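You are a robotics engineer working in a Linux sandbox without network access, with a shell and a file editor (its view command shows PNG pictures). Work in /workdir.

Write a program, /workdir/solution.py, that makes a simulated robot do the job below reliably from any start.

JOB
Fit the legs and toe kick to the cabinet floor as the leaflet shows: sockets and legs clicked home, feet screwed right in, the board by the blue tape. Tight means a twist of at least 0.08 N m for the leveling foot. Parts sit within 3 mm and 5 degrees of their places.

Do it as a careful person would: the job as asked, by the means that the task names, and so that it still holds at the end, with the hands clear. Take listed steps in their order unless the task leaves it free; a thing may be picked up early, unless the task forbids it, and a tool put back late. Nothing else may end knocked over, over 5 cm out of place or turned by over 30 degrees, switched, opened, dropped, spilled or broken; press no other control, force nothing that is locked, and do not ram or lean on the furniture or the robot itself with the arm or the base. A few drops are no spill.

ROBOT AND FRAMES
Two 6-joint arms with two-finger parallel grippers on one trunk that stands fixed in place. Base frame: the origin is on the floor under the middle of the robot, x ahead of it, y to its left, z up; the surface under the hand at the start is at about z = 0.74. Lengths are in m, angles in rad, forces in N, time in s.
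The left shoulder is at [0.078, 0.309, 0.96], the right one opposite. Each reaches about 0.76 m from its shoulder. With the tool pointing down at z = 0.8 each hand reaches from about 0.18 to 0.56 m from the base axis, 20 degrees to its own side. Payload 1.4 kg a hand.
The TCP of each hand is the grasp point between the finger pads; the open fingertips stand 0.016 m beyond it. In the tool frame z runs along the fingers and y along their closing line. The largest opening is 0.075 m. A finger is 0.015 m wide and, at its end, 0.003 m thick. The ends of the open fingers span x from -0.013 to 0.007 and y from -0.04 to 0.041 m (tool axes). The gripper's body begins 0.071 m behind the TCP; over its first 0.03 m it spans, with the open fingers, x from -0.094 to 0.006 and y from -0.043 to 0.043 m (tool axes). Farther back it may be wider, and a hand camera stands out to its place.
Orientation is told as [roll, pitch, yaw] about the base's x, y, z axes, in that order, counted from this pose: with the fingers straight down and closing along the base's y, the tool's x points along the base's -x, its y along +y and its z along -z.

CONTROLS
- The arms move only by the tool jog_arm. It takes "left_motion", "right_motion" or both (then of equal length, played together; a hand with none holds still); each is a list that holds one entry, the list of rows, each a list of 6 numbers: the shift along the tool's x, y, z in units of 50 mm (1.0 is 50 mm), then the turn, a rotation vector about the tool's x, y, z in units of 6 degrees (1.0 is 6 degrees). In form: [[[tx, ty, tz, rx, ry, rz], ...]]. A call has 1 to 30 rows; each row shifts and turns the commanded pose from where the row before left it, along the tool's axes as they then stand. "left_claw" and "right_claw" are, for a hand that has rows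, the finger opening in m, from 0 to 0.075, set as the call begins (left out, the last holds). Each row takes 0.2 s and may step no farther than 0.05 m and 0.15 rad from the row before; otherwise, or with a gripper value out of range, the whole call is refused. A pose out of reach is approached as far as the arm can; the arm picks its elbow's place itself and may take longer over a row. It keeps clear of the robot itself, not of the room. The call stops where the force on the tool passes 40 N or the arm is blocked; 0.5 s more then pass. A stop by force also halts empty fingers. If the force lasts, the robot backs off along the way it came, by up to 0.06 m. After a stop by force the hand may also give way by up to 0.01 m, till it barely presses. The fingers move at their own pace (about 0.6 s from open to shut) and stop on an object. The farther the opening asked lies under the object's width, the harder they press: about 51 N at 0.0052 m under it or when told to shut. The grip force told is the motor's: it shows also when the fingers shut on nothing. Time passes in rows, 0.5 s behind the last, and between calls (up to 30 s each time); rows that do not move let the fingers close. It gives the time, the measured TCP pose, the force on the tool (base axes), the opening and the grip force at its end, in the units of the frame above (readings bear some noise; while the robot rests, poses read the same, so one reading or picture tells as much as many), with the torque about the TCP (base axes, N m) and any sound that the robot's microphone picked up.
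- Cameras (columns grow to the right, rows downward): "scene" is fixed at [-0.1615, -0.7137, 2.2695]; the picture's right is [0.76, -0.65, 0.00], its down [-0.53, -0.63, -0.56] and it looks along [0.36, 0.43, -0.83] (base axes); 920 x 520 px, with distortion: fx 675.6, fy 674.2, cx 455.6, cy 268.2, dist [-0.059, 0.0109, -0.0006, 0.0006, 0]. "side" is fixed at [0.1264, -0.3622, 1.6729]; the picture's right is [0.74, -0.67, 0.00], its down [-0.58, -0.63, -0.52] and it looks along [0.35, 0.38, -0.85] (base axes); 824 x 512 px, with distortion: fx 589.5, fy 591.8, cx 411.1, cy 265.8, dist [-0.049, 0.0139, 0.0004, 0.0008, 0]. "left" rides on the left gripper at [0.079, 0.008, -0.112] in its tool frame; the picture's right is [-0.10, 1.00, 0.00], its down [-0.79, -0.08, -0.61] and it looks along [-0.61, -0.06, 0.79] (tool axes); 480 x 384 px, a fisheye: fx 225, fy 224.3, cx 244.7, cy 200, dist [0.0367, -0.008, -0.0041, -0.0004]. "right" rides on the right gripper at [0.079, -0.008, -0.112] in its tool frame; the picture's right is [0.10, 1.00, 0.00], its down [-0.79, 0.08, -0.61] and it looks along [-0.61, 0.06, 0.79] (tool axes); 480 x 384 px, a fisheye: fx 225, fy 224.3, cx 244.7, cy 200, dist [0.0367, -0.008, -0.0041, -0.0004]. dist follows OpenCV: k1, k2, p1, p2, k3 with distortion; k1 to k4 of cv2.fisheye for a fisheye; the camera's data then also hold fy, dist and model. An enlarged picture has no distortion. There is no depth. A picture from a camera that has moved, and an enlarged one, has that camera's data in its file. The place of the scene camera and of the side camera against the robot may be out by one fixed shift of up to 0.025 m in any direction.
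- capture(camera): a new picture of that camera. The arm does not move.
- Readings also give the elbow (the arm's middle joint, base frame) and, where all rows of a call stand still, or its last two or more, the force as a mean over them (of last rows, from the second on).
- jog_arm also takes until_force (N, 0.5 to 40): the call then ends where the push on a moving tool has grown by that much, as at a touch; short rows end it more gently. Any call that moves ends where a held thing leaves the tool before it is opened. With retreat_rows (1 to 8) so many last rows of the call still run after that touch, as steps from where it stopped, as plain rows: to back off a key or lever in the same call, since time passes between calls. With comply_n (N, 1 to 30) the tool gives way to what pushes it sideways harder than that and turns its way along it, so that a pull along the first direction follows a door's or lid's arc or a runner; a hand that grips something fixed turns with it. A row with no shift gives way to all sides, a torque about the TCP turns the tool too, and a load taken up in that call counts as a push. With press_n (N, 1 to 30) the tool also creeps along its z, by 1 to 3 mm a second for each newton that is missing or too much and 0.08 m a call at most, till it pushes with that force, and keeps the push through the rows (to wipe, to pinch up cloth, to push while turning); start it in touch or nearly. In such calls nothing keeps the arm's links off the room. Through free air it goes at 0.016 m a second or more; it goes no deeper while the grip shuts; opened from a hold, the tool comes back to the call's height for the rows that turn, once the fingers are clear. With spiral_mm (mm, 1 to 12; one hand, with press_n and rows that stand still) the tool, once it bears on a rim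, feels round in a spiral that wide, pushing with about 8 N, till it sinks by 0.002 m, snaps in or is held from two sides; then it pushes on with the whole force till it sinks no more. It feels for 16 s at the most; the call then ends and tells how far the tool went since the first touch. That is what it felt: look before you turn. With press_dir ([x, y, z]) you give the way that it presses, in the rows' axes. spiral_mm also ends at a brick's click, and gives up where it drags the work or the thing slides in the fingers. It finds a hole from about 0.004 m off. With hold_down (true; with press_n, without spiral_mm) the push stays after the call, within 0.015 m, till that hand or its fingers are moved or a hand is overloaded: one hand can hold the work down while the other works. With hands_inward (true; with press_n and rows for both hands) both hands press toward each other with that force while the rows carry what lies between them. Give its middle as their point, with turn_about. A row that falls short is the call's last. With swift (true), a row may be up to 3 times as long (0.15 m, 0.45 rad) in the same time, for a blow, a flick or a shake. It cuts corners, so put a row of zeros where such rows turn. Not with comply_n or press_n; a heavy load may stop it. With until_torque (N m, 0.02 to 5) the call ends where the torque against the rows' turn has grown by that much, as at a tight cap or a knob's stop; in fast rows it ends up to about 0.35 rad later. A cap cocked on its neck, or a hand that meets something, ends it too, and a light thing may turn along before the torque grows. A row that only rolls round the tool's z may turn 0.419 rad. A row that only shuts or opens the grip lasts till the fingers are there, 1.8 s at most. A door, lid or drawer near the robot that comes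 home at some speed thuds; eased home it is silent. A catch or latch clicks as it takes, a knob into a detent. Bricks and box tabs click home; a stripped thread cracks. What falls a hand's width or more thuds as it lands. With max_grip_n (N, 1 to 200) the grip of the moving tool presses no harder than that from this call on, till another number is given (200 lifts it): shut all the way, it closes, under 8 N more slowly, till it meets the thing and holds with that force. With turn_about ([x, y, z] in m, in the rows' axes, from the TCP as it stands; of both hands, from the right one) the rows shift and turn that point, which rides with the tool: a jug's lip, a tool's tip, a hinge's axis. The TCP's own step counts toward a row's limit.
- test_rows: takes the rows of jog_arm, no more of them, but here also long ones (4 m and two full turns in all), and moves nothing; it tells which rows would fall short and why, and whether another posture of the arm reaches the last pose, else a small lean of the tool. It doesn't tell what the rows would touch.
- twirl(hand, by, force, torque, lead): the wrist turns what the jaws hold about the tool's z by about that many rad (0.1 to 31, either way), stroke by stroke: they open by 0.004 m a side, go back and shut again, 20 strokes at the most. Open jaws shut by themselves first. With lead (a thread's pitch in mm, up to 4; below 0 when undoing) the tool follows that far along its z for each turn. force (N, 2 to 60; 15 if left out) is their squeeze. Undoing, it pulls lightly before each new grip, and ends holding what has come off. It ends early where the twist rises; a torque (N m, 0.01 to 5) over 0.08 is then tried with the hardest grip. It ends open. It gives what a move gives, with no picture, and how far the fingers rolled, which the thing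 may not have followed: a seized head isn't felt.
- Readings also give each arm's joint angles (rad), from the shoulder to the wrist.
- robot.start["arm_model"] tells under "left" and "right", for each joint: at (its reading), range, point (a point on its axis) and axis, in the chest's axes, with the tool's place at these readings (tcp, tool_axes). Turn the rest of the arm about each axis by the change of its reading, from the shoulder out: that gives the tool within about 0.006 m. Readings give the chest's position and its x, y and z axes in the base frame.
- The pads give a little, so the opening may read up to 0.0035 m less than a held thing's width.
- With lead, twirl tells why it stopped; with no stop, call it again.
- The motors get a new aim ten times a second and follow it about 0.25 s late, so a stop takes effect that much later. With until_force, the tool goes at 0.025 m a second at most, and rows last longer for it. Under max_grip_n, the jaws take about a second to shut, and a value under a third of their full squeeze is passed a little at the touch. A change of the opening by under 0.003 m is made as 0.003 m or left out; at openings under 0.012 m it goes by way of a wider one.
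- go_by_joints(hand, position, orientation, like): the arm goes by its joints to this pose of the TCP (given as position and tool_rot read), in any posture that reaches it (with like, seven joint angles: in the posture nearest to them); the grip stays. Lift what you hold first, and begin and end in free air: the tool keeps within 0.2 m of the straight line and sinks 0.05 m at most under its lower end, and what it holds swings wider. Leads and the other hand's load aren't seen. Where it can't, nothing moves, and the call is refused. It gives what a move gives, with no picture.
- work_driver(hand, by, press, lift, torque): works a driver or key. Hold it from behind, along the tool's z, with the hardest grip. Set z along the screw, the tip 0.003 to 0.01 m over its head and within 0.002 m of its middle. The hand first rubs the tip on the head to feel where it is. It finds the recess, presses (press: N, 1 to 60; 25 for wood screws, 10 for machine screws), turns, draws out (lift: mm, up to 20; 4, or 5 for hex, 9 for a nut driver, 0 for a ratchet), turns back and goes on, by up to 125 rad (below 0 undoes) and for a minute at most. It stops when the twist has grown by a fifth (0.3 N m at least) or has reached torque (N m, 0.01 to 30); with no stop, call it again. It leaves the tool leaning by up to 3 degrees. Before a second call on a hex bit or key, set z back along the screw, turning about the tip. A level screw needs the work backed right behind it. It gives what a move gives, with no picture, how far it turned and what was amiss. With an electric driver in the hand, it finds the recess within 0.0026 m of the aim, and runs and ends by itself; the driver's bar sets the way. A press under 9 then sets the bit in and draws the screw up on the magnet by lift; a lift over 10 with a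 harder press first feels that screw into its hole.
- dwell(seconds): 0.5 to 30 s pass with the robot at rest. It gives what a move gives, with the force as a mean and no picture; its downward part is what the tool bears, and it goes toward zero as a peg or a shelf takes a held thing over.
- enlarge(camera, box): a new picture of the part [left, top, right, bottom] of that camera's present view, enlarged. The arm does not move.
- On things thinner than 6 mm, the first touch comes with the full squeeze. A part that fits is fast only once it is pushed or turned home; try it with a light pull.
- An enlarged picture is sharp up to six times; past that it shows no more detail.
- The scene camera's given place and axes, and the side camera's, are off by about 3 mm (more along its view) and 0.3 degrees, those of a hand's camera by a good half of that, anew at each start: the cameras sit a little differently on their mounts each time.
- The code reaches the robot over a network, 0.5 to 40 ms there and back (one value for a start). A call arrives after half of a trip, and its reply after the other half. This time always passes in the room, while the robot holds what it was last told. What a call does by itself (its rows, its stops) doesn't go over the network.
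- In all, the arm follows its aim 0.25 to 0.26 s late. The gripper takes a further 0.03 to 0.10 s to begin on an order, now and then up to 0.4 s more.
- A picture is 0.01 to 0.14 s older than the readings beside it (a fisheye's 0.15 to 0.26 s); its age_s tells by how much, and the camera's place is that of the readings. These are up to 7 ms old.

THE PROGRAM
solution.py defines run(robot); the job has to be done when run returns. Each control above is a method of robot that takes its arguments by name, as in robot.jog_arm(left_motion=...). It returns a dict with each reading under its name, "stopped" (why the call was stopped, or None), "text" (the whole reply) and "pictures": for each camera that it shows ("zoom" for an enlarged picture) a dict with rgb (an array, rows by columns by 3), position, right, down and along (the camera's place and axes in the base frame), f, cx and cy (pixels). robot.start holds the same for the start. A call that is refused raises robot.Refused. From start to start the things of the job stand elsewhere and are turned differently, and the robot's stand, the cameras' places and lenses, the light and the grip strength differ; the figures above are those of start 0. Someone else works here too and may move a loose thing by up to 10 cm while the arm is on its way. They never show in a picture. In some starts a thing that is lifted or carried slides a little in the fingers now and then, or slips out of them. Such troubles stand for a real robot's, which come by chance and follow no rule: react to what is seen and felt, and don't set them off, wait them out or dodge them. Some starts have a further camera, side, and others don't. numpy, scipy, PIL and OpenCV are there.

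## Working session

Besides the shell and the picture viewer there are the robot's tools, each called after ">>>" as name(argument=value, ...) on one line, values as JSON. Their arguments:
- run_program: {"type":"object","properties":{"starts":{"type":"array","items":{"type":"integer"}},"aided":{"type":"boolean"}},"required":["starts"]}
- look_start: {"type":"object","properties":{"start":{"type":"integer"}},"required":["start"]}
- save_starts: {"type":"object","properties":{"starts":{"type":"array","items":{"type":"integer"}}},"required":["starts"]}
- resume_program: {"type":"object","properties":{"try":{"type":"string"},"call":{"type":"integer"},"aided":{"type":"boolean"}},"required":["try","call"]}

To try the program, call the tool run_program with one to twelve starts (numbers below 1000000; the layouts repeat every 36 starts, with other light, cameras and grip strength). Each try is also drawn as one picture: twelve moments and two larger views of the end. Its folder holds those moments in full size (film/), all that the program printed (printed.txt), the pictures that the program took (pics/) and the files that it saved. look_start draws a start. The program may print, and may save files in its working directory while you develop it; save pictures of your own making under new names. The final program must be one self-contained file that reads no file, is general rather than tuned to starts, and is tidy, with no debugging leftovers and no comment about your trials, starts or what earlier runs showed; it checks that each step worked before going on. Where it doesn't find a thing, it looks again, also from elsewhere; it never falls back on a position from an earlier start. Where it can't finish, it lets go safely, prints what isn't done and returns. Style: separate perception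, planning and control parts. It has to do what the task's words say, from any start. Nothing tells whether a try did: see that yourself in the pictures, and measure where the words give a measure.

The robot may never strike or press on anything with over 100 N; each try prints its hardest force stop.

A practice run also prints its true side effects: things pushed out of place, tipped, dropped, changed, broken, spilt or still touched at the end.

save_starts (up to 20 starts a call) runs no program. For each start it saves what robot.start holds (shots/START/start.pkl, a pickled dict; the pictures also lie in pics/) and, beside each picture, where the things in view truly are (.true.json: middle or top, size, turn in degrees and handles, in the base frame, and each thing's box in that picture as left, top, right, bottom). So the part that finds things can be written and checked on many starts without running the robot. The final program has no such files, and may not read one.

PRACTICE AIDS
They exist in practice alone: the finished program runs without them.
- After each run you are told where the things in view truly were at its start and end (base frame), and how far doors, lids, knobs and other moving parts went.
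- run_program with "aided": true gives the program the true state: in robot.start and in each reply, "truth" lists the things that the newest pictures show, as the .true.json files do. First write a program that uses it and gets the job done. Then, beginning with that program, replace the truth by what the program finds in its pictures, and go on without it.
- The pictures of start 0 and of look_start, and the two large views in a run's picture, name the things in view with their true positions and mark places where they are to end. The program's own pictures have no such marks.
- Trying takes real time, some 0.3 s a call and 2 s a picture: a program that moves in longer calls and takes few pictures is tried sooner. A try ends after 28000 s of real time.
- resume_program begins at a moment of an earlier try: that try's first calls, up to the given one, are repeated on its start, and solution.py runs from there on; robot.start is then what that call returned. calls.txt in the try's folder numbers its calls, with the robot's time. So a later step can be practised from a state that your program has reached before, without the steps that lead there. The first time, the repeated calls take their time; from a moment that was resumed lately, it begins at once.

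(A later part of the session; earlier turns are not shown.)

```bash
cd /workdir; cp -r src src_bak15; cat src/c_plan.py | head -330
```

```text
# ======================================================================================
# Planning
# ======================================================================================

SLACK = 0.08  # joint travel kept in reserve
HOVER = 30 * MM  # height from which a part is approached
CAMERA = np.array([79, 0, -112]) * MM  # about where the hand's camera sits in the tool frame


def grasp_pose(height, pitch, depth, spin=0.0):
    """The tool's pose in a part's frame when the pads touch it at that height, depth past the TCP."""
    return turn("z", spin) @ shift(0, 0, height) @ turn("y", -pitch) @ FINGERS_DOWN @ shift(1 * MM, 0, -depth)


class Grasps:
    """The ways to hold a shape. poses[hold, spin] is the tool's pose in the shape's frame.

    A hold fixes the band that is gripped and the pitch of the fingers against the shape's axis. A band is given by
    its height, its width, the depth of the pads' touch (all in millimetres) and an extra cost. A round shape may be
    taken and set down at any spin about its axis; for another, the spin is part of the hold.
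    """

    def __init__(self, shape, bands, pitches):
        holds = list(itertools.product(bands, pitches))
        poses = np.array([grasp_pose(height * MM, pitch * DEG, depth * MM, SPINS) for (height, _, depth, _), pitch in holds])
        widths, costs = np.array([(width * MM, extra) for (_, width, _, extra), _ in holds]).T
        if not shape.round:
            poses, costs, widths = poses.reshape(-1, 1, 4, 4), costs.repeat(len(SPINS)), widths.repeat(len(SPINS))
        free = []
        for pose, width in zip(poses[:, 0], widths):
            balls = hand_balls(width + 6 * MM)
            free.append((shape.distance(apply(pose, balls[:, :3])) - balls[:, 3]).min() > 1.5 * MM)
        self.poses, self.costs, self.widths = poses[free], costs[free], widths[free]
        self.blind = unit(place_of(self.poses[:, 0] @ shift(*CAMERA)) - shape.middle)[:, 2] > np.cos(15 * DEG)  # it hides its own place


SPINS = np.arange(0, 360, 15) * DEG
PITCHES = [-50, -40, -30, -20, -10, 0, 10, 20, 28, 36, 44, 50, 55, 59, 64]
SIDEWAYS = [-135, -120, -105, -90, -75, -60, 70, 80, 90, 105, 120, 130, 140, 150]
GRASPS = {
    SOCKET: Grasps(SOCKET, [(33, 42, 6, 0), (36, 42, 9, 0.3), (16, 54, 10, 5)], PITCHES + SIDEWAYS + [180]),
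    FOOT: Grasps(FOOT, [(31.5, 50.5, 5, 0), (33, 50.5, 11, 1.5), (12, 22, 10, 5)], PITCHES + SIDEWAYS + [180]),
    LEG: Grasps(LEG, [(64, 32, 4, -0.6), (52, 32, 4, -0.8), (66, 32, 7, 0.2), (54, 32, 7, 0.1), (36, 32, 7, 0.3), (15, 32, 7, 0.6),
                      (60, 32, 12, 3), (28, 32, 12, 3)], PITCHES + SIDEWAYS),
    CLIP: Grasps(CLIP, [(11.5, 51, 7, -1.2), (14, 51, 7, 0), (9, 51, 7, 1), (15, 51, 11, 2.5)], PITCHES + SIDEWAYS + [-145, 160]),
}
STAGES = [(x, y) for x in (-100, -50, 0, 50, 100) for y in (-85, -20, 45)] + [(-165, 0), (165, 0)]
WIDE_STAGES = [(-60, -45), (60, -45), (-60, 35), (60, 35)]
BORES = {CLIP: (21.5 * MM, 18 * MM), SOCKET: (16.4 * MM, 43 * MM), FOOT: (15.7 * MM, 38 * MM), LEG: (11.5 * MM, 80 * MM)}
BOARD_OPENING, LEAVING_OPENING = 60 * MM, 38 * MM
HANDLING = 4.0  # cost of setting a part down and taking it again


def squared(thing):
    """The pose of a thing; a round one that is not upright is spun so that its y axis is level."""
    axis = thing.pose[:3, 2]
    if not thing.shape.round or abs(axis[2]) > 0.97:
        return thing.pose
    return shift(*place_of(thing.pose)) @ turn("z", np.arctan2(axis[1], axis[0])) @ turn("y", np.arccos(axis[2]))


def spun_like(pose, model):
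    """The pose, spun about its z axis to come as near as it can to the model's orientation."""
    result = moved(model, np.r_[0, 0, 0, turn_between(model[:3, 2], pose[:3, 2])])
    result[:3, 3] = place_of(pose)
    return result


@dataclass
class Load:
    """A thing in the hand, with its pose in the tool frame."""
    thing: Thing
    seat: np.ndarray
    width: float


@dataclass
class Move:
    """One hand takes a thing by a grasp and brings it to the goal: its home, or else a stage on the way."""
    cost: float
    arm: object
    thing: Thing
    grasp: np.ndarray
    width: float
    goal: np.ndarray
    final: bool


def opening_for(width, tight=False):
    return min(WIDEST, width + (10 if tight else 20) * MM)


PARKED = np.array([-1.0, -0.15, 1.8, 1.25, np.pi / 2, 0.0])


def link_balls(linkage, joints):
    """Centres and radii of balls along the forearm and the wrist."""
    places = linkage.joint_places(joints)
    shares = np.array([(1, 0, 0), (0.75, 0.25, 0), (0.5, 0.5, 0), (0.25, 0.75, 0), (0, 1, 0), (0, 0, 1)])
    return shares @ places, np.full(len(shares), 42 * MM)


class Planner:
    def __init__(self, world, arms):
        self.world, self.arms = world, arms
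        self.random = np.random.default_rng(1)

    def clearance(self, arm, joints, opening, without=(), load=None, limit=40 * MM, alone=False):
        """For each row of joints, the least gap between the arm, with its load, and everything else.

        If it is to work alone, the other arm is thought to be parked.
        """
        tools = arm.linkage.true_pose(joints)
        balls = hand_balls(opening)
        balls[len(FINGER_BALLS) * 2:, 3] += 4 * MM
        if load:
            edges = load.thing.shape.edges[:, :3]
            balls = np.vstack([balls, np.pad(apply(load.seat, edges[::1 + len(edges) // 150]), ((0, 0), (0, 1)))])
        links, link_radii = link_balls(arm.linkage, joints)
        points = np.concatenate([apply(tools, balls[:, :3]), links], 1)
        radii = np.broadcast_to(np.r_[balls[:, 3], link_radii], points.shape[:2])
        heights = points[..., 2] - radii
        gaps = np.clip(heights - self.world.ground, np.minimum(heights - TABLE_Z, 3 * MM), limit)
        low, high = points.min((0, 1)), points.max((0, 1))
        for thing in self.world.things(without):
            corners = apply(thing.pose, thing.shape.corners)
            start, end = corners.min(0) - limit - 45 * MM, corners.max(0) + limit + 45 * MM
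            if (start < high).all() and (end > low).all():
                near = ((points > start) & (points < end)).all(-1)
                gap = thing.shape.distance(apply(inverse(thing.pose), points[near])) - radii[near]
                gaps[near] = np.minimum(gaps[near], gap)
        gaps = gaps.min(1)
        hand = slice(2 * len(FINGER_BALLS) - 1, -len(link_radii))
        for other in self.arms:
            joints_now = joints if other is arm else (PARKED if alone and not other.load else other.joints)[None]
            elbow, base = other.linkage.joint_places(joints_now)[:, :1], other.linkage.base
            bodies = base - [0, 0, 0.05] + np.linspace(0, 1, 5)[:, None] * (elbow - base + [0, 0, 0.05])
            if other is not arm:
                other_hand = apply(other.linkage.true_pose(joints_now), np.vstack([BODY_BALLS[[1, 10, 12, 14, 19], :3], np.zeros(3)]))
                bodies = np.concatenate([bodies, link_balls(other.linkage, joints_now)[0], other_hand], 1)
            mine = hand if other is arm else slice(hand.start, None)
            distances = np.linalg.norm(points[:, mine, None] - bodies[:, None], axis=-1) - radii[:, mine, None]
            distances[..., :2] -= 22 * MM  # the shoulder is stouter than the links
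            gaps = np.minimum(gaps, distances.min((1, 2)) - 50 * MM)
        return gaps

    def pose_costs(self, arm, tools, opening, rise, without=(), reserve=1.0):
        """Cost of having the tool at each pose and going straight up from it; infinite where that can't be.

        A plan keeps the whole reserve of joint travel and room; a move that is under way may use some of it up.
        """
        joints = arm.linkage.read_joints(np.stack([tools, shift(0, 0, rise / 2) @ tools, shift(0, 0, rise) @ tools]))
        room = arm.linkage.slack(joints).min(0)
        costs, able = np.full(room.shape, np.inf), (room > reserve * SLACK) & (tools[..., 2, 2] < -0.3)
        if able.any():
            joints = joints[:, able]
            gaps = self.clearance(arm, joints.reshape(-1, 6), opening, without, limit=12 * MM, alone=True).reshape(3, -1).min(0)
            bend = joints[..., 2].min(0) - Linkage.BEND
            lean = np.arccos(-tools[able][:, 2, 2].clip(-1, 1))
            awkward = (6 * np.maximum(0.35 - room[able], 0) ** 2 + 8 * np.maximum(0.8 - bend, 0) ** 2 + 80 * np.maximum(0.45 - bend, 0) ** 2
                       + 0.1 * joints[0, :, 5] ** 2 + 0.5 * (joints[0, :, 4] - np.pi / 2) ** 2 + (lean / (40 * DEG)) ** 2)
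            costs[able] = np.where(gaps > (3 * reserve - 1.5) * MM, awkward + ((12 * MM - gaps) / (6 * MM)) ** 2, np.inf)
        return costs

    def roomy_costs(self, arm, tools, width, rise, without=(), reserve=1.0):
        """Costs of tool poses round a thing of that width, and the opening that goes with each."""
        openings = np.array([opening_for(width), opening_for(width, tight=True)])
        costs = np.array([self.pose_costs(arm, tools, opening, rise, without, reserve) for opening in openings])
        costs[1] += 1.5
        return costs.min(0), openings[costs.argmin(0)]

    @staticmethod
    def press_costs(arm, tools, home):
        """Cost of pressing a part home with the tool at each pose: the soft wrist needs travel in hand for that."""
        joints = arm.linkage.read_joints(tools)
        gives = Linkage.MOTOR_GIVE * arm.linkage.torques(joints, -28 * UP, place_of(inverse(tools) @ home))
        return 60 * np.maximum((np.abs(gives) - arm.linkage.room(joints, gives))[..., 3:].max(-1) + 0.01, 0)

    def grasp_costs(self, arm, thing, pose, rise, tight=False):
        """Cost of each hold and spin on the thing, were it at the pose."""
        grasps = GRASPS[thing.shape]
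        costs = np.full(grasps.poses.shape[:2], np.inf)
        for width in np.unique(grasps.widths):
            rows = grasps.widths == width
            tools = pose @ grasps.poses[rows]
            costs[rows] = (self.roomy_costs(arm, tools, width, rise, [thing])[0] if tight else
                           self.pose_costs(arm, tools, opening_for(width), rise, [thing]))
        middle = apply(pose, thing.shape.middle)
        sights = place_of(pose @ grasps.poses @ shift(*CAMERA)).reshape(-1, 3) - middle
        return costs + 15 * (ROBOT_BEAM.entry(middle, sights, -15 * MM) < 1).reshape(costs.shape)

    def stages(self, thing, lying=False):
        """Free poses on the panel in which a part can be set down."""
        shape, poses = thing.shape, []
        if shape is BOARD:
            return [level(self.world.panel.pose, PANEL_Z)]
        rests = [rest for rest in shape.rests if 1 < lean_of(rest) < 3] if lying else shape.rests[:1]
        yaws = np.arange(0, 360, 30 if lying else 360 if shape.round else 45) * DEG
        for spot, rest, yaw in itertools.product(WIDE_STAGES if lying else STAGES, rests, yaws):
            pose = shape.resting(apply(self.world.panel.pose, np.r_[spot, 0] * MM), PANEL_Z, rest, yaw)
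            points = apply(pose, shape.corners)
            if all(other.shape.distance(apply(inverse(other.pose), points)).min() > 20 * MM
                   for other in self.world.things([thing, self.world.panel])):
                poses.append(pose)
        return poses

    def next_move(self, things, home, shuffle=0.0):
        """The first move on the cheapest way of one of the things to the home pose, by up to three stages; None if there is none.

        Costs are shaken by the shuffle, so that another way is tried after a setback.
        """
        sample_part, shape = things[0], things[0].shape
        grasps = GRASPS[shape]

        def table(thing, pose, rise, tight=False):
            costs = np.array([self.grasp_costs(arm, thing, pose, rise, tight) for arm in self.arms])
            return costs + shuffle * (self.random.random(costs.shape) + self.random.random(costs.shape[:2] + (1,)))

        takes = np.array([table(thing, squared(thing), HOVER, True) for thing in things]) + grasps.costs[:, None]
        goals = [home]
        fits = table(sample_part, home, DEPTH[shape] + 20 * MM, True)
        if shape in CLICKING:
            fits += [self.press_costs(arm, home @ grasps.poses, home) for arm in self.arms]
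        puts = [fits.min(-1) + grasps.blind * DEPTH[shape] / (15 * MM)]
        ahead = [1.5 * puts[0]]
        for lying in (False, True):
            if (takes.min(-1)[:, None] + ahead).min() < HANDLING * (1.5 + lying):
                break
            stages = self.stages(sample_part, lying)
            goals += stages
            puts += [table(sample_part, pose, HOVER).min(-1) + lying for pose in stages]
            ahead = np.array([1.5 * puts[0]] + [np.inf + put for put in puts[1:]])
            for _ in range(3):
                onward = (np.array(puts) + grasps.costs + ahead.min(0)).min((1, 2))
                ahead[1:] = (np.array(puts) + HANDLING + onward[:, None, None])[1:]
        totals = takes + np.min(ahead, 0)[..., None]
        if np.isinf(totals.min()):
            return None
        which, side, hold, spin = np.unravel_index(totals.argmin(), totals.shape)
        goal = np.array(ahead)[:, side, hold].argmin()
        things[which].pose = squared(things[which])
        return Move(totals.min(), self.arms[side], things[which], grasps.poses[hold, spin], grasps.widths[hold], goals[goal], goal == 0)

    def spin_for(self, arm, goal, rise, pressed=False):
        """The goal pose of the arm's load, spun as suits the arm best, and the opening with which to let go there."""
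        load = arm.load
        goals = goal @ turn("z", np.arange(0, 360, 5 if load.thing.shape.round else 360) * DEG)
        costs, openings = self.roomy_costs(arm, goals @ inverse(load.seat), load.width, rise, reserve=0.0)
        if pressed:
            costs += self.press_costs(arm, goals @ inverse(load.seat), goal)
        if np.isinf(costs.min()):
            raise Setback(f"the {load.thing.shape.name} sits awry in the hand")
        return goals[costs.argmin()], openings[costs.argmin()]

    def resting_place(self, arm):
        """The stage on which the arm can best set its load down."""
        load, spins = arm.load, turn("z", SPINS if arm.load.thing.shape.round else np.zeros(1))
        for lying in (False, True):
            stages = self.stages(load.thing, lying)
            costs = [self.roomy_costs(arm, stage @ spins @ inverse(load.seat), load.width, 22 * MM, reserve=0.3)[0].min()
                     for stage in stages]
            if np.isfinite(costs).any():
                return stages[np.argmin(costs)]
        raise Setback(f"there is no place to set the {load.thing.shape.name} down")

    def stroke(self, foot):
        """The arm, the grasp at the start and the angle of the longest clockwise stroke on a fitted foot."""
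        step, best = 5 * DEG, (-np.inf,)
        spins = -np.arange(0, 4 * np.pi - 1e-6, step)
        for arm, pitch in itertools.product(self.arms, np.arange(-20, 41, 5) * DEG):
            grasps = grasp_pose(FOOT_GRIP, pitch, 5 * MM, spins[:len(spins) // 2])
            costs = np.tile(self.pose_costs(arm, foot.pose @ grasps, opening_for(FOOT_WIDTH), 12 * MM, [foot]), 2)
            for first, count in itertools.product(range(len(grasps)), range(7, 26, 3)):
                merit = 2.5 * np.log(count - 1) - costs[first:first + count].mean() - 0.5 * costs[first:first + count].max()
                if merit > best[0]:
                    best = merit, arm, grasps[first], (count - 1) * step
        if len(best) == 1:
            raise Setback("no hand can turn the foot")
        return best[1:]

    @staticmethod
    def hooks(thing, outward):
        """Points of a thing over which a fingertip can be hooked that points outward and down."""
        shape, axis = thing.shape, thing.pose[:3, 2]
        if axis[2] > 0.8 or shape is CLIP and axis[2] < -0.8:
            radius, height = BORES[shape]
            return [apply(thing.pose, height * (axis[2] > 0) * UP) - radius * unit(outward - outward @ axis * axis)]
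        if shape is LEG:
            across = unit(np.cross(axis, UP)) * np.sign(np.cross(axis, UP) @ outward)
            return [thing.middle + along * MM * axis + 16 * MM * unit(0.7 * across + UP) for along in (-25, 0, 25)]
        corners = apply(thing.pose, shape.corners)
        return [corners[np.argmax(corners @ (0.7 * outward + UP))]]

    def rake(self, things):
        """A thing, an arm, the pose in which its shut fingers all but hook that thing, and the shift that draws it nearer."""
        pitch, roll, short = np.array(list(itertools.product((40, 48, 54, 60, 66), range(-90, 91, 30), (0, 4)))).T * [[DEG], [DEG], [MM]]
        beside = 7 * MM * np.cos(roll) + 5 * MM * np.abs(np.sin(roll)) + 1.5 * MM
        hands = turn("y", -pitch) @ FINGERS_DOWN @ shift(-beside, 0, -short) @ turn("z", roll)
        best = (np.inf,)
        for thing, arm, aside in itertools.product(things, self.arms, np.array([0, -15, 15, -30, 30]) * DEG):
            heading = turn("z", np.arctan2(*(thing.middle - arm.linkage.base)[1::-1]) + aside)
            for hook, length in itertools.product(self.hooks(thing, heading[:3, 0]), (80 * MM, 55 * MM, 35 * MM)):
                tools, draw = shift(*hook) @ heading @ hands, -length * heading[:3, 0]
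                points = np.vstack([apply(shift(*share * draw) @ thing.pose, thing.shape.corners) for share in (0.5, 1)])
                gap = min(other.shape.distance(apply(inverse(other.pose), points)).min() for other in self.world.things([thing]))
                costs = (sum(self.pose_costs(arm, poses, 0.0, 25 * MM, [thing]) for poses in (tools, shift(*draw) @ tools))
                         + 300 * max(8 * MM - gap, 0) - 30 * length + 4 * abs(aside) + short / MM + self.random.random(len(tools)))
                if costs.min() < best[0]:
                    best = costs.min(), thing, arm, tools[costs.argmin()], draw
        if len(best) == 1:
            raise Setback(f"a {things[0].shape.name} is out of reach")
        return best[1:]

    def panel_pull(self, board=None):
        """An arm, the pose in which its shut fingers hook the panel, and the shift that draws the panel nearer.

        That brings the board's place well within reach, and makes room to stand a board that has to be drawn out of its stand.
        None where the panel is near enough as it lies, or may not move any more.
        """
        panel = self.world.panel
        across = panel.pose[:3, 1]
        far = min((place_of(self.world.home(BOARD, None)) - arm.linkage.base for arm in self.arms), key=np.linalg.norm) @ across
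        wanted = max(far - 0.505, 54 * MM - self.board_gap(board) if board else 0.0)
        allowed = 38 * MM - np.linalg.norm(place_of(panel.pose) - self.world.panel_origin)
        others = np.vstack([apply(thing.pose, thing.shape.edges[:, :3])
                            for thing in self.world.things([panel, *self.world.fitted.values()])])
        lengths = [length for length in np.arange(min(wanted, allowed), 8 * MM, -5 * MM)
                   if PANEL.distance(apply(inverse(shift(*-length * across) @ panel.pose), others)).min() > 8 * MM]
```

```bash
cd /workdir; sed -n 331,520p src/c_plan.py; cat dev_x.py; cat go.sh dv.sh lg.sh; cat dev_head.py; cat dev_1.py
```

```text
        best = (np.inf,)
        for arm in self.arms if lengths else ():
            bearing = np.arctan2(*(apply(panel.pose, np.array([0, 0.135, 0])) - arm.linkage.base)[1::-1])
            choices = np.array(list(itertools.product((-12, 0, 12), (145, 149, 153, 157), range(10, 56, 5), range(-90, 91, 30))))
            along, behind, pitch, roll = (choices * [MM, MM, DEG, DEG]).T
            tips = place_of(panel.pose @ shift(along, behind, -12 * MM))
            tools = shift(*tips.T) @ turn("z", bearing) @ turn("y", -pitch) @ FINGERS_DOWN @ shift(*-FINGERTIP) @ turn("z", roll)
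            costs = self.pose_costs(arm, tools, 0.0, 25 * MM) + 100 * (behind - 0.145) + (pitch / (25 * DEG)) ** 2 + 40 * np.abs(along)
            if costs.min() < best[0]:
                best = costs.min(), arm, tools[costs.argmin()], -lengths[0] * across
        return best[1:] or None

    def board_move(self, board):
        """The board's move, and the skewed grasp with which it is first taken; None if it is out of reach.

        Far out, the fingers can't stand parallel to the board: it is pinched askew, between the tip of one finger
        and the pad of the other, and swings into line.
        """
        best, balls, home = (np.inf,), hand_balls(BOARD_OPENING), self.world.home(BOARD, None)
        skews, leans = np.arange(-40, 41, 2) * DEG, np.arange(-8, 8.1, 1) * DEG
        depths = np.interp(np.abs(skews), [0, 20 * DEG], [30 * MM, 23 * MM])  # of the lower fingertip under the board's top
        pivots = shift(0, 0, 88 * MM - depths / 2)
        inward = shift(0, 0, (depths * np.cos(skews) - 12 * MM * np.abs(np.sin(skews))) / 2 - FINGERTIP[2])
        for arm, along, spin, pitch in itertools.product(self.arms, np.arange(-120, 121, 30) * MM, (0, np.pi), np.arange(-20, 61, 10) * DEG):
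            hand = shift(along, 0, 0) @ grasp_pose(0, pitch, 0, spin)
            grasps, pinches = pivots @ hand @ inward, pivots @ turn("x", skews) @ hand @ inward
            takes = self.pose_costs(arm, board.pose @ pinches, BOARD_OPENING, 30 * MM, [board]) + np.abs(skews) / (3 * DEG)
            takes[(BOARD.distance(apply(pinches, balls[:, :3])) - balls[:, 3]).min(1) < 4 * MM] = np.inf
            if np.isfinite(takes.min()):
                grasp, goals = grasps[takes.argmin()], home @ turn("x", leans)
                puts = self.pose_costs(arm, goals @ grasp, LEAVING_OPENING, DEPTH[BOARD] + 8 * MM, [board]) + (leans / (2 * DEG)) ** 2
                cost = puts.min() + takes.min() + (along / (35 * MM)) ** 2 + (pitch / (25 * DEG)) ** 2 + self.random.random() / 2
                if cost < best[0]:
                    best = cost, Move(cost, arm, board, grasp, 12 * MM, goals[puts.argmin()], True), pinches[takes.argmin()]
        return best[1:] or None

    def board_lean(self, arm):
        """The least lean against its home with which the arm can put in the board that it holds."""
        leans = turn("x", np.arange(-8, 8.1, 0.5) * DEG)
        tools = self.world.home(BOARD, None) @ leans @ inverse(arm.load.seat)
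        costs = self.pose_costs(arm, tools, LEAVING_OPENING, DEPTH[BOARD] + 8 * MM, reserve=0.5) + (leans[:, 2, 1] / (1.5 * DEG)) ** 2
        if np.isinf(costs.min()):
            raise Setback("the board sits awry in the hand")
        return leans[costs.argmin()]

    def board_gap(self, board):
        return PANEL.distance(apply(inverse(self.world.panel.pose) @ board.pose, BOARD.edges[:, :3])).min()

    def board_shift(self, board):
        """The shift that brings a board from its stand to the free strip of table along the panel."""
        outward = board.pose[:3, 1] * np.sign(board.pose[:3, 1] @ self.world.panel.pose[:3, 1])
        return -np.clip((self.board_gap(board) + 24 * MM) / 2, 29 * MM, 45 * MM) * outward

    def end_holds(self, board):
        """Two arms, each with its pose in the board's frame: one pinches an end of the board and the other presses on the other end.

        The pinch comes from the side with upright pads, so that it can't tilt the board, however skewed it is. The shut
        fingers that press lie right across their end.
        """
        pinches, touches, overlap = [], [], 12 * MM
        for arm in self.arms:
            side, near = np.sign([board.pose[1, 0] * arm.linkage.base[1], apply(inverse(board.pose), arm.linkage.base)[1]])
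            edge = shift(side * 205 * MM, -near * 6 * MM, 66 * MM)

            def cheapest(tools, opening, costs):
                costs = costs + sum(self.pose_costs(arm, pose @ tools, opening, 28 * MM, [board], reserve=0.7)
                                    for pose in (board.pose, shift(*self.board_shift(board)) @ board.pose))
                return costs.min(), (arm, tools[costs.argmin()])

            skew, pitch, spin = np.array(list(itertools.product(range(0, 41, 2), range(44, 73, 4), (0, 180)))).T * DEG
            middle = shift(-side * overlap, near * (6 * MM + overlap * np.sin(skew) / 2) / np.cos(skew), 0)
            tools = edge @ turn("z", side * near * skew) @ middle @ turn("y", side * pitch) @ turn("z", spin) @ FINGERS_DOWN
            pinches.append(cheapest(tools @ shift(*-FINGERTIP), BOARD_OPENING, (skew / (12 * DEG)) ** 2))
            lean, toe = np.array(list(itertools.product(range(30, 66, 5), (4, 8, 12)))).T * DEG
            tools = edge @ turn("x", -near * lean) @ turn("y", side * toe) @ turn("z", (1 - side) * np.pi / 2) @ FINGERS_DOWN
            touches.append(cheapest(tools @ shift(-7 * MM, 0, -4 * MM), 0.0, (toe / (8 * DEG)) ** 2))
        (first, pinch), (second, touch) = min(zip(pinches, touches[::-1]), key=lambda pair: pair[0][0] + pair[1][0])
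        if np.isinf(first + second):
            raise Setback("the hands can't reach the board's ends")
        return pinch, touch

    def ring_touch(self, arm, hole):
        """The pose, in the frame of a clip's home, in which the arm's shut fingertips touch the back of its ring; None if there is none."""
        home = self.world.home(CLIP, hole)
        choices = np.array(list(itertools.product((0, -15, 15), range(-45, 46, 15), range(20, 71, 10), range(-120, 121, 30))))
        side, heading, pitch, roll = choices.T * DEG
        tools = turn("z", np.pi / 2 + heading) @ turn("y", -pitch) @ FINGERS_DOWN @ turn("z", roll)
        corners = apply(tools, SHUT_TIPS)
        weights = np.exp(corners[..., 1:2] / MM)
        tips = (weights * corners).sum(1) / weights.sum(1)
        tools = turn("z", side) @ shift(*(np.array([0, -25.5, 13]) * MM - tips).T) @ tools
        touched = [self.world.fitted.get((shape, hole)) for shape in (SOCKET, CLIP)]
        costs = (self.pose_costs(arm, home @ shift(0, -5 * MM, -7 * MM) @ tools, 0.0, 20 * MM) + (side / (15 * DEG)) ** 2 + 0.3 * heading ** 2
                 + self.pose_costs(arm, home @ shift(0, 3 * MM, -3 * MM) @ tools, 0.0, 0.0, touched))
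        return tools[costs.argmin()] if np.isfinite(costs.min()) else None

    def ring_touches(self):
        """Rounds in which both clips' rings are touched: in one by a hand each if that can be, else one after the other."""
        touches = {(arm, hole): touch for arm in self.arms for hole in CLIP_HOLES if (touch := self.ring_touch(arm, hole)) is not None}
        pairs = list(zip(self.arms, CLIP_HOLES))
        if all(pair in touches for pair in pairs):
            return [{pair: touches[pair] for pair in pairs}]
        return [{pair: touches[pair]} for hole in CLIP_HOLES for pair in [pair for pair in touches if pair[1] == hole][:1]]

    @staticmethod
    def above(arm, tool, rise):
        """The tool's pose, raised by as much of the rise as the arm can."""
        poses = shift(0, 0, np.linspace(0, rise, 12)) @ tool
        slack = arm.linkage.slack(arm.linkage.read_joints(poses))
        return poses[np.flatnonzero(slack >= min(SLACK / 2, slack[0]))[-1]]

    def way_up(self, arm, rise):
        """The pose to which the hand rises from where it is; at the end of the arm's reach its fingers lean outward on the way."""
        tips = apply(arm.pose, FINGERTIP)
        axis = unit(np.cross(tips - arm.linkage.base, UP))
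        leaned = [moved(arm.pose, np.r_[0, 0, 0, lean * axis], tips) for lean in np.arange(4, 21, 4) * DEG]
        tools = [arm.pose] + [tool for tool in leaned if arm.linkage.slack(arm.linkage.read_joints(tool)) > 0]
        return max((self.above(arm, tool, rise) for tool in tools), key=lambda tool: apply(tool, FINGERTIP)[2].round(5))

    def route(self, arm, goal, opening):
        """Joint angles along a free way from where the arm is to the goal's joint angles, with the gaps on it."""
        linkage, start = arm.linkage, arm.joints

        def lifted(joints, rise, pull):
            pose = linkage.forward(joints)
            inward = unit((linkage.base - place_of(pose)) * [1, 1, 0])
            for extra in np.arange(0, 0.13, 0.02):
                result = linkage.backward(shift(*(rise * UP + (pull + extra) * inward)) @ pose)
                if linkage.slack(result) > min(SLACK, linkage.slack(joints)):
                    return result
            return joints

        def weigh(vias):
            corners = np.array([start, *vias, goal])
            way = np.vstack([np.linspace(a, b, 2 + int(np.abs(b - a).max() / 0.06 + 60 * np.linalg.norm(
                place_of(linkage.forward(a)) - place_of(linkage.forward(b)))), endpoint=False) for a, b in zip(corners, corners[1:])] + [goal])
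            gaps = self.clearance(arm, way, opening, load=arm.load)
            steps = np.linalg.norm(twist_between(linkage.forward(way[:-1]), linkage.forward(way[1:])) * [1, 1, 1, 0.12, 0.12, 0.12], axis=1)
            drops = np.maximum(place_of(linkage.forward(way[1:]) @ arm.load.seat)[:, 2] - TABLE_Z - 50 * MM, 0) if arm.load else 0.0
            tight = min(gaps[0] - 1.5 * MM, gaps[-1] - 1.5 * MM, 5 * MM) - gaps.min()
            return steps @ (1 + ((40 * MM - gaps[1:]) / (9 * MM)) ** 2 + drops / (12 * MM)) + (tight > 0) * (20 + 1000 * tight), way, gaps

        ways = [weigh([])]
        if ways[0][2].min() < 35 * MM:
            lifts = [(0.02, 0), (0.045, 0), (0.08, 0), (0.13, 0), (0.08, 0.06), (0.16, 0.1)]
            ends = [[lifted(joints, *lift) for lift in lifts] for joints in (start, goal)]
            ways += [weigh([a, b]) for a, b in zip(*ends)] + [weigh([a]) for a in ends[0][:4] + ends[1][:4]]
            for _ in range(60):
                if min(way[0] for way in ways) < 20:
                    break
                a, b = (end[self.random.integers(len(lifts))] for end in ends)
                middle = np.clip((a + b) / 2 + self.random.normal(0, 0.35, 6), linkage.low(a) + SLACK, Linkage.HIGH - SLACK)
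                ways.append(weigh([a, middle, b]))
        cost, way, gaps = min(ways, key=lambda way: way[0])
        if cost > 35:
            raise Setback(f"the {arm.side} arm has no free way")
        return way, gaps

    def viewpoint(self, arm, point, distance, bearing=0.0, slant=25 * DEG, roll=0.0, hiders=(), alone=True):
        """Joint angles from which the hand's camera shows the point clear of the fingers and of the hiders.

        The sight should run outward from the shoulder, turned by the bearing and slanted from the vertical.
        """
        outward = np.arctan2(*(point - arm.linkage.base)[1::-1])
        wishes = np.array([bearing, slant, roll, distance])
        offsets = np.array(list(itertools.product(np.arange(-60, 61, 15) * DEG, np.arange(-24, 49, 8) * DEG,
                                                  np.arange(-40, 41, 20) * DEG, distance * np.array([-0.3, -0.15, 0, 0.15, 0.3, 0.5]))))
        bearings, slants, rolls, distances = (wishes + offsets).T
        cameras = (shift(*point) @ turn("z", outward + bearings) @ turn("y", -slants) @ FINGERS_DOWN @ turn("z", np.pi / 2 + rolls)
                   @ shift(0, 0, -distances) @ turn("x", -22 * DEG))
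        joints = arm.linkage.read_joints(cameras @ inverse(arm.mount))
        costs = ((offsets / [45 * DEG, 20 * DEG, 40 * DEG, 0.25 * distance]) ** 2).sum(1)
        costs += 25 * np.maximum(Linkage.BEND + 0.75 - joints[:, 2], 0) ** 2
        for thing in [*hiders, self.world.fixtures[0]]:
            local = inverse(thing.pose)
            costs += 10 * (thing.shape.entry(apply(local, point), (place_of(cameras) - point) @ thing.pose[:3, :3], -10 * MM) < 1)
        able = np.flatnonzero(arm.linkage.slack(joints) > 1.5 * SLACK)
        able = able[np.argsort(costs[able])[:150]]
        if len(able):
            gaps = self.clearance(arm, joints[able], WIDEST, load=arm.load, alone=alone)
            if gaps.max() > 25 * MM:
                best = able[np.argmax(gaps > 25 * MM)]
                return costs[best], joints[best]
        return np.inf, None
RESUME=[]
for s_ in (55,116,144,172,113,95,71):
    for l_ in open('/workdir/runs/058_start%d/log.txt'%s_):
        if 'CHECKPOINT board' in l_: RESUME.append(('058_start%d'%s_,int(l_.split()[0]),float(l_.split()[1])));break
FLEX=False
def tb(job,cam=None):
    if cam: G['spy'].capture(camera=cam)
    T=G['spy'].truth;T=T['things'] if isinstance(T,dict) else T
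    return '/'.join('%d'%t['tilt'] for t in T if t['name'] in('toe kick board','toe kick clip'))
def STEP(job):
    G['verbose']=0;job.TRIES=1
    f5=Clamp.go
    def go(s,*a,**k):
        f5(s,*a,**k)
        if sys._getframe(1).f_code.co_name=='square_clips' and G.get('det',0)<12:
            G['det']=G.get('det',0)+1;G['spy'].capture(camera='side' if 'side' in G['spy'].start['pictures'] else 'scene')
            log('TRUE',[a.force.round(0) for a in s.inwards],tru(job,None),*[tru(job,h,('toe kick clip','leveling foot')).replace('T:','') for h in CLIP_HOLES])
    Clamp.go=go
    job.persist(job.fit_board)
    b=job.world.fitted.get((BOARD,None))
    if b:
        for touches in job.planner.ring_touches(): job.fitter.square_clips(touches)
        job.scout.inspect_board(b)
#!/bin/bash
cd /workdir; cat dev_f.py dev_x.py dev_r.py > dev_y.py; ./dv.sh dev_y.py
#!/bin/bash
cd /workdir; ./mk.sh; cat sol.py dev_head.py dev_main.py $1 > solution.py; python -c "import solution"
#!/bin/bash
# lg.sh run from to [see]
f=$(ls -d /workdir/runs/$1*|head -1)/log.txt
if [ -z "$4" ]; then awk -v a=$2 -v b=$3 '$1>=a && $1<=b' $f | grep -v -e " see " -e "CHECKP" -e back_off; else awk -v a=$2 -v b=$3 '$1>=a && $1<=b' $f; fi | sed -E 's/^ *([0-9]+) +[0-9.]+ +/\1 /; s/the force on the tool changed.*\| None/force/; s/^([0-9]+) ! .*(force)/\1 !\2/; s/ +/ /g; s/F\[ /F[/' | sed -E "s/socket\(/s(/g; s/leg\(/l(/g; s/foot\(/f(/g; s/clip\(/c(/g; s/cabinet floor/panel/; s/height_of_load/hgt/" | cut -c1-150

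# ---------------------------------------------------------------- dev
import pickle,time,sys,traceback
np.set_printoptions(precision=4,suppress=True,linewidth=200)
class Spy:
    def __init__(s,robot):
        s.r=robot;s.start=robot.start;s.Refused=robot.Refused;s.n=0;s.truth=robot.start.get('truth');s.clock=robot.start.get('clock',0);s.pic=None;s.npic=0;s.last=None
    def __getattr__(s,name):
        f=getattr(s.r,name)
        def g(**k):
            assert s.n<G.get('cap',3000),'cap';r=f(**k);s.n+=1;s.clock=r.get('clock',s.clock);s.last=r
            if r.get('pictures'): s.pic=list(r['pictures'].values())[0];s.truth=r.get('truth');s.npic+=1
            return r
        return g
def packed(p):
    q=dict(p);q['rgb']=cv2.imencode('.jpg',np.asarray(p['rgb'],np.uint8),[cv2.IMWRITE_JPEG_QUALITY,97,cv2.IMWRITE_JPEG_SAMPLING_FACTOR,cv2.IMWRITE_JPEG_SAMPLING_FACTOR_444])[1];return q
def guarded(f):
    def g(robot):
        try: f(robot)
        except Exception as e:
            tb=traceback.extract_tb(e.__traceback__);print('CRASH',repr(e),[(t.name,t.lineno) for t in tb[-4:]])
    return g
@guarded
def run(robot):
    job=setup(robot)
    try:
        if job.persist(job.prepare):
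            for t in job.world.loose: log(brief(t),t.ends_known)
            log('panel',mm(place_of(job.world.panel.pose)),'%.1f'%(yaw_of(job.world.panel.pose)/DEG))
            G['verbose']=1;checkpoint(job,'room')
            if job.persist(job.make_room): job.work()
        if not job.persist(job.withdraw): job.give_up()
        job.report()
    finally: finish(job)
```

```bash
cd /workdir; ls -d runs/06*; grep -n -e TRUE -e square -e inspect -e gauge_left runs/062*/log.txt | cut -c1-260 | tail -30; cat dev_main.py | cut -c1-220
```

```text
runs/060_start55
runs/061_start55
runs/062_start55
26:1314 1938.8     gauge_left_board > [3.4 5.0 -0.8][-6.9 0.1 0.0] T:board[3.7 120.4 51.0] t7 y0
31:1326 1957.5     gauge_left_board > [-0.6 5.5 -0.7][-7.9 0.0 0.0] T:board[-0.3 121.1 52.0] t8 y0
34:1337 1979.9     gauge_left_board > [-1.0 5.5 -1.4][-7.5 0.0 -0.0] T:board[-0.3 121.1 52.0] t8 y0
35:1337 1979.9 square_clips
37:1349 2003.5 TRUE [array([-6.,  1.,  3.]), array([-6., -1.,  1.])]  T:board[-0.3 120.1 52.0] t6 y0  clip(0 12 21 t5 y0) foot(-0 -0 80 t0 y11)  clip(-1 12 21 t6 y0) foot(0 0 80 t0 y124)
39:1351 2005.5 TRUE [array([-1., -0.,  2.]), array([-2.,  0.,  2.])]  T:board[-1.1 117.1 53.0] t0 y0  clip(0 12 20 t0 y0) foot(-0 -0 80 t0 y11)  clip(-1 13 20 t0 y1) foot(0 0 80 t0 y124)
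41:1353 2007.2 TRUE [array([-2.,  0., -0.]), array([-1.,  2., -1.])]  T:board[-1.1 117.1 53.0] t0 y0  clip(0 12 20 t0 y0) foot(-0 -0 80 t0 y11)  clip(-1 13 20 t0 y1) foot(0 0 80 t0 y124)
43:1355 2009.0 TRUE [array([-0.,  0., -1.]), array([ 0.,  0., -1.])]  T:board[-1.1 117.1 53.0] t0 y0  clip(0 12 20 t0 y0) foot(-0 -0 80 t0 y11)  clip(-1 13 20 t0 y1) foot(0 0 80 t0 y124)
45:1357 2010.7 TRUE [array([ 2., -1., -1.]), array([ 2.,  1., -1.])]  T:board[-1.1 117.1 53.0] t0 y0  clip(0 12 20 t0 y0) foot(-0 -0 80 t0 y11)  clip(-1 13 20 t0 y1) foot(0 0 80 t0 y124)
47:1359 2012.5 TRUE [array([ 2., -0., -1.]), array([ 2.,  2., -1.])]  T:board[-1.1 117.1 53.0] t0 y0  clip(0 12 20 t0 y0) foot(-0 -0 80 t0 y11)  clip(-1 13 20 t0 y1) foot(0 0 80 t0 y124)
50:1373 2039.7     gauge_left_board > [-1.1 1.6 -0.7][-1.2 -0.0 0.1] T:board[-1.1 117.1 53.0] t1 y0
51:1373 2039.7 square_clips
53:1386 2065.1 TRUE [array([-4., -1.,  3.]), array([-4., -0.,  2.])]  T:board[-1.1 116.1 53.0] t0 y0  clip(0 12 20 t0 y0) foot(-0 -0 80 t0 y11)  clip(-1 13 20 t1 y1) foot(0 0 80 t0 y124)
55:1388 2066.9 TRUE [array([-11.,  -4.,  18.]), array([-2.,  1.,  1.])]  T:board[-0.1 116.2 53.0] t0 y0  clip(0 12 20 t0 y0) foot(1 0 80 t0 y11)  clip(0 12 20 t0 y1) foot(1 -1 80 t0 y124)
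57:1390 2068.6 TRUE [array([-11.,  -4.,  12.]), array([-1.,  3., -1.])]  T:board[-0.1 117.2 53.0] t0 y0  clip(0 13 20 t0 y-1) foot(1 1 80 t0 y11)  clip(0 12 20 t0 y1) foot(1 -1 80 t0 y124)
59:1392 2070.4 TRUE [array([-7., -4., 12.]), array([-1., -0., -1.])]  T:board[-0.1 117.2 53.0] t0 y0  clip(0 13 20 t0 y-1) foot(1 1 80 t0 y11)  clip(0 12 20 t1 y1) foot(0 -1 80 t0 y124)
61:1394 2072.2 TRUE [array([-1., -3.,  7.]), array([ 1.,  1., -1.])]  T:board[-0.1 116.2 53.0] t0 y0  clip(0 13 20 t0 y-1) foot(1 1 80 t0 y11)  clip(0 12 20 t1 y1) foot(0 -1 80 t0 y124)
63:1396 2073.9 TRUE [array([ 2., -1., -1.]), array([ 2.,  2., -2.])]  T:board[-0.3 121.1 51.0] t9 y0  clip(1 13 21 t5 y0) foot(1 1 80 t0 y11)  clip(1 11 22 t7 y1) foot(0 -1 80 t0 y124)
66:1410 2101.3     gauge_left_board > [-0.8 5.1 -1.5][-6.9 0.1 0.0] T:board[-0.3 121.1 51.0] t8 y0

import io,functools,os
LOG=open('log.txt','w');G={}
def log(*a):
    s=G.get('spy');print('%4d %6.1f'%((s.n,s.clock) if s else (0,0)),*a,file=LOG,flush=True)
def mm(v): return '['+' '.join('%.1f'%x for x in np.ravel(v)/MM)+']'
def dg(v): return '['+' '.join('%.1f'%x for x in np.ravel(v)/DEG)+']'
def tw(a,b): t=twist_between(a,b);return mm(t[:3])+dg(t[3:])
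def brief(x):
    if isinstance(x,Arm): return x.side
    if isinstance(x,Shape): return x.name
    if isinstance(x,Thing): return '%s@%s/%.0f'%(x.shape.name,mm(x.middle),lean_of(x.pose)/DEG)
    if isinstance(x,Move): return '%s %s c%.1f lean%.0f al%.0f %s'%(x.arm.side,brief(x.thing),x.cost,np.arccos(-(x.thing.pose@x.grasp)[2,2].clip(-1,1))/DEG,np.arccos(-x.grasp[2,2].clip(-1,1))/DEG,'final' if x.final else 
    if isinstance(x,(str,int,bool)): return str(x)
    if isinstance(x,float): return '%.4f'%x
    return ''
def trace(cls,name,after=None,before=True):
    f=getattr(cls,name)
    @functools.wraps(f)
    def g(self,*a,**k):
        if before: log(name,*[b for b in map(brief,a) if b])
        r=f(self,*a,**k)
        if after:
            t=after(self,r,*a)
            if t: log('   ',name,'>',t)
        return r
    setattr(cls,name,g)
SHAPES={s.name:s for s in (CLIP_RING,CLIP_CHANNEL,PANEL,SOCKET,LEG,FOOT,CLIP,BOARD,LEAFLET,RACK,ROBOT_BEAM,HAND,LINK)}
class Pk(pickle.Pickler):
    def persistent_id(s,o):
        if isinstance(o,Shape): return o.name
        if isinstance(o,Spy): return 'spy'
        if isinstance(o,View) : return 'view'
class Up(pickle.Unpickler):
    def persistent_load(s,i): return G['spy'] if i=='spy' else None if i=='view' else SHAPES[i]
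    def find_class(s,m,n): return globals()[n] if n in globals() and m.split('.')[0] not in('numpy','builtins') else super().find_class(m,n)
def state(job):
    return dict(world=job.world.__dict__,arms=[{**a.__dict__,'linkage':a.linkage.errors} for a in job.arms])
def flat(o):
    if isinstance(o,(Thing,Load)):
        if id(o) not in flat.seen: flat.seen[id(o)]=('OBJ',type(o).__name__,id(o),{k:flat(v) for k,v in o.__dict__.items()})
        return flat.seen[id(o)]
    if isinstance(o,Shape): return ('SHAPE',o.name)
    if isinstance(o,(Spy,View)): return None
    if isinstance(o,dict): return ('DICT',[(flat(k),flat(v)) for k,v in o.items()])
    if isinstance(o,list): return [flat(v) for v in o]
    if isinstance(o,tuple): return ('TUP',[flat(v) for v in o])
    return o
def unflat(o,seen):
    if isinstance(o,list): return [unflat(v,seen) for v in o]
    if not isinstance(o,tuple): return o
    if o[0]=='SHAPE': return SHAPES[o[1]]
    if o[0]=='DICT': return {unflat(k,seen):unflat(v,seen) for k,v in o[1]}
    if o[0]=='TUP': return tuple(unflat(v,seen) for v in o[1])
    if o[2] not in seen: seen[o[2]]=globals()[o[1]](**{k:unflat(v,seen) for k,v in o[3].items()})
    return seen[o[2]]
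STATES={};CALLS=[]
def checkpoint(job,tag=''):
    flat.seen={};STATES[G['spy'].n]=pickle.dumps(flat(state(job)));pickle.dump(STATES,open('states.pkl','wb'));log('CHECKPOINT',tag)
def restore(job,folder,n):
    st=unflat(pickle.loads(pickle.load(open(folder+'/states.pkl','rb'))[n]),{})
    job.world.__dict__.update(st['world'])
    if job.world.panel_origin is None and job.world.panel:
        first=unflat(pickle.loads(sorted(pickle.load(open(folder+'/states.pkl','rb')).items())[0][1]),{});job.world.panel_origin=place_of(first['world']['panel'].pose)
    for a,d in zip(job.arms,st['arms']):
        a.linkage.errors=d['linkage']
        for k in d:
            if k not in('robot','linkage','lens'): setattr(a,k,d[k])
_cap=Spy.__getattr__
def _spy(s,name):
    g=_cap(s,name)
    def h(**k):
        r=g(**k)
        if name in('capture','enlarge'): s.cam=k['camera']
        elif r.get('stopped') or r.get('heard'): log('      !',str(r.get('stopped'))[15:75],'|',r.get('heard'),[r.get(h+'_force') for h in('left','right') if h+'_motion' in k] if r.get('heard') else '')
        if name=='jog_arm' and 'job' in G:
            a=[a for a in G['job'].arms if a.side+'_motion' in k][0];CALLS.append((s.n,a.side,a.aim,k,{x:y for x,y in r.items() if x.startswith(a.side) or x in('stopped','heard')},sys._getframe(4).f_code.co_name))
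        return r
    return h
Spy.__getattr__=_spy
def pic(): return '#%d'%(G['spy'].npic+G.get('pic0',0))
VIEWS=[]
_locate=locate
_vi=View.__init__
def _vinit(s,*a): _vi(s,*a);s.pic=G['spy'].npic+G.get('pic0',0) if 'spy' in G else 0
View.__init__=_vinit
def locate(looks,shape,guess,cov):
  s=_locate(looks,shape,guess,cov)
  if G.get('verbose'):
        log('      see',*['#%d'%v.pic for v in looks],shape.name,'m%.2f d%.2f v%.2f'%(s.match,s.detail,s.in_view),tw(guess@shift(*shape.middle),s.pose@shift(*shape.middle)))
        for view,others in looks.items(): VIEWS.append(dict(n=G['spy'].n,pic=view.pic,cam=view.pose.copy(),side='left' if view.linkage.sense<0 else 'right',errors=view.linkage.errors.copy(),mount=view.mount,width=[a.widt
  return s
_print=print
def print(*a,**k):
    if 'file' not in k: log('PRINT',*a)
    _print(*a,**k)
def tru(job,hole,names=('leveling foot','cabinet leg','leg socket','toe kick clip')):
    T=G['spy'].truth
    if not T: return ''
    T=T['things'] if isinstance(T,dict) else T
    f=[t for t in T if t['name']=='cabinet floor']
    if f: G['tp']=f[0]
    f=G.get('tp')
    if not f: return ''
    P=shift(*f['centre'][:2],PANEL_Z)@turn('z',f['yaw']*DEG);out=[]
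    for t in T:
        p=apply(inverse(P),np.array(t['centre']))/MM
        if hole is None:
            if t['name']=='toe kick board': out.append('board%s t%s y%.0f'%(mm(p*MM),t['tilt'],wrap((t['yaw']-f['yaw'])*DEG)/DEG))
        elif t['name'] in names and np.hypot(*(p[:2]-HOLES[hole]))<25:
            out.append('%s(%.0f %.0f %.0f t%s y%.0f)'%(t['name'].split()[-1],*(p[:2]-HOLES[hole]),p[2],t['tilt'],wrap((t['yaw']-f['yaw'])*DEG)/DEG))
    return ' T:'+' '.join(out)
def true_seat(arm):
    T=G['spy'].truth
    if not T or not arm.load: return ''
    T=T['things'] if isinstance(T,dict) else T
    th=arm.load.thing;c=[t for t in T if t['name'].split()[-1]==th.shape.name]
    if not c: return ''
    t=min(c,key=lambda t:np.linalg.norm(t['centre']-th.middle))
    return ' T%s t%s/%.0f'%(mm(t['centre']-th.middle),t['tilt'],lean_of(th.pose)/DEG)
def setup(robot):
    spy=G['spy']=Spy(robot);job=G['job']=Job(spy)
    for n in('take','press_again','set_down','rake','pull_panel','insert','screw','let_go','back_off','put_aside','take_board','insert_board','draw_board','square_clips','regrip_board','tighten_with_clip','straighten','l
        if hasattr(Fitter,n): trace(Fitter,n)
    trace(Fitter,'stroke',lambda s,r,c,hole,*a:'%.0f tw %.2f add %.2f'%(s.world.turned[hole]/DEG,c.twists[-1],c.added_twist),False)
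    trace(Fitter,'foot_height',lambda s,r,arm,hole,*a:'h %.1f off%s'%(r/MM,mm(apply(inverse(s.world.home(FOOT,hole)),s.world.fitted[FOOT,hole].middle)[:2]))+tru(job,hole),False)
    trace(Fitter,'leave',None)
    trace(Scout,'height_of_fitted',lambda s,r,arm,shape,hole,*a:'' if shape is FOOT else 'h %s'%(r and round(r/MM,1))+tru(job,hole),False)
    trace(Arm,'unwind')
    trace(Crank,'miss',lambda s,r,*a:'@%.0f '%(s.angle/DEG)+mm(r[:3])+dg(r[3:]),False)
    trace(Crank,'swing',lambda s,r,*a:s.push and '@%.0f F%s T%s'%(s.angle/DEG,s.arm.force.round(0),s.arm.torque),False)
    def after_go(s,r,depth,force=0,*a):
        t='%.1f/%.0fN%s d %.1f off%s F%s T%s'%(depth/MM,force,' wig' if a else '',s.depth/MM,tw(shift(*s.depth*s.down)@s.start@shift(*s.point),s.arm.pose@shift(*s.point)),s.arm.force.round(0),s.arm.torque)
        if G.get('flex') and force>=10:
            v=s.arm.view();W=job.world;g=W.panel.pose;x=_locate({v:job.scout.in_the_way(s.arm)},PANEL,g,camera_doubt(v,place_of(g),5,1.5))
            true=g@inverse(x.pose)@s.arm.linkage.true_pose(s.arm.joints);t+=' cam'+tw(s.arm.pose,true)
            G.setdefault('FLEX',[]).append((s.arm.side,s.arm.linkage.errors.copy(),s.arm.joints,true,s.arm.force,s.arm.torque,force,x.match,s.point));pickle.dump(G['FLEX'],open('flex.pkl','wb'))
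        return t
    trace(Plunge,'go',after_go,False)
    trace(Fitter,'close_in',lambda s,r,arm,th,g,*a:tw(th.pose@g,arm.pose),False)
    trace(Scout,'gauge',lambda s,r,arm,hole,*a:tw(spun_like(r,arm.load.thing.pose) if arm.load.thing.shape.round else r,arm.load.thing.pose)+' rl%.1f'%(lean_of(r,s.world.panel.pose)/DEG)+tru(job,hole),False)
    f4=Scout.sight_load
    def sight_load(s,arm,margin,*a):
        old=arm.load.seat.copy();r=f4(s,arm,margin,*a);mid=shift(*arm.load.thing.shape.middle)
        if not r or np.abs(old-arm.load.seat).max()>1e-6: log('   seat',margin,r,tw(old@mid,arm.load.seat@mid),true_seat(arm))
        return r
    Scout.sight_load=sight_load
    trace(Scout,'check_panel',lambda s,r:mm(place_of(s.world.panel.pose))+'%.1f'%(yaw_of(s.world.panel.pose)/DEG),False)
    trace(Arm,'grip',lambda s,r,*a:'w %.1f'%(s.width/MM),False)
    for n in('find_missing','learn_ends','find_board','find_panel','check_panel'): trace(Scout,n,lambda s,r,*a:'',n!='learn_ends')
    f=Job.bring
    def bring(self,shape,hole,*a):
        checkpoint(self,'%s %s'%(shape.name,hole));return f(self,shape,hole,*a)
    Job.bring=bring
    trace(Scout,'clip_turn',lambda s,r,w,hole:('None' if r is None else '%.1f'%(r/DEG))+' @%.0f'%(s.world.turned[hole]/DEG)+tru(job,hole,('toe kick clip','leveling foot')),False)
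    trace(Scout,'post_watcher',lambda s,r,arm,p,*a:mm(apply(inverse(s.world.panel.pose),place_of(r.pose@r.mount))),False)
    trace(Scout,'gauge_left_board',lambda s,r,*a:('None' if r is None else mm(r[:3])+dg(r[3:]))+tru(job,None),False)
    trace(Clamp,'go',lambda s,r,*a:'%s %s'%(mm(s.state[:3]),[(mm(place_of(a.pose)-place_of(s.starts[a])),round(a.width/MM,1)) for a in s.inwards]),False)
    trace(Scout,'gauge_held_board',lambda s,r,arm,*w:tw(np.eye(4),inverse(r)@arm.load.thing.pose)+' F'+str(arm.force.round(0))+tru(job,None),False)
    def after_fb(s,r,*a):
        return tw(np.eye(4),inverse(s.world.panel.pose)@r.pose)+tru(job,None)
    trace(Scout,'find_board',after_fb,False)
    f3=Job.fit_board
    def fit_board(self,*a): checkpoint(job,'board');return f3(self,*a)
    Job.fit_board=fit_board
    f2=Fitter.screw
    def screw(self,*a): checkpoint(job,'screw');return f2(self,*a)
    Fitter.screw=screw
    return job
def finish(job):
    checkpoint(job,'end');pickle.dump(VIEWS,open('views.pkl','wb'));pickle.dump(CALLS,open('calls.pkl','wb'))
    _print('t %.0f n %d fitted %d'%(G['spy'].clock,G['spy'].n,len(job.world.fitted)))
```

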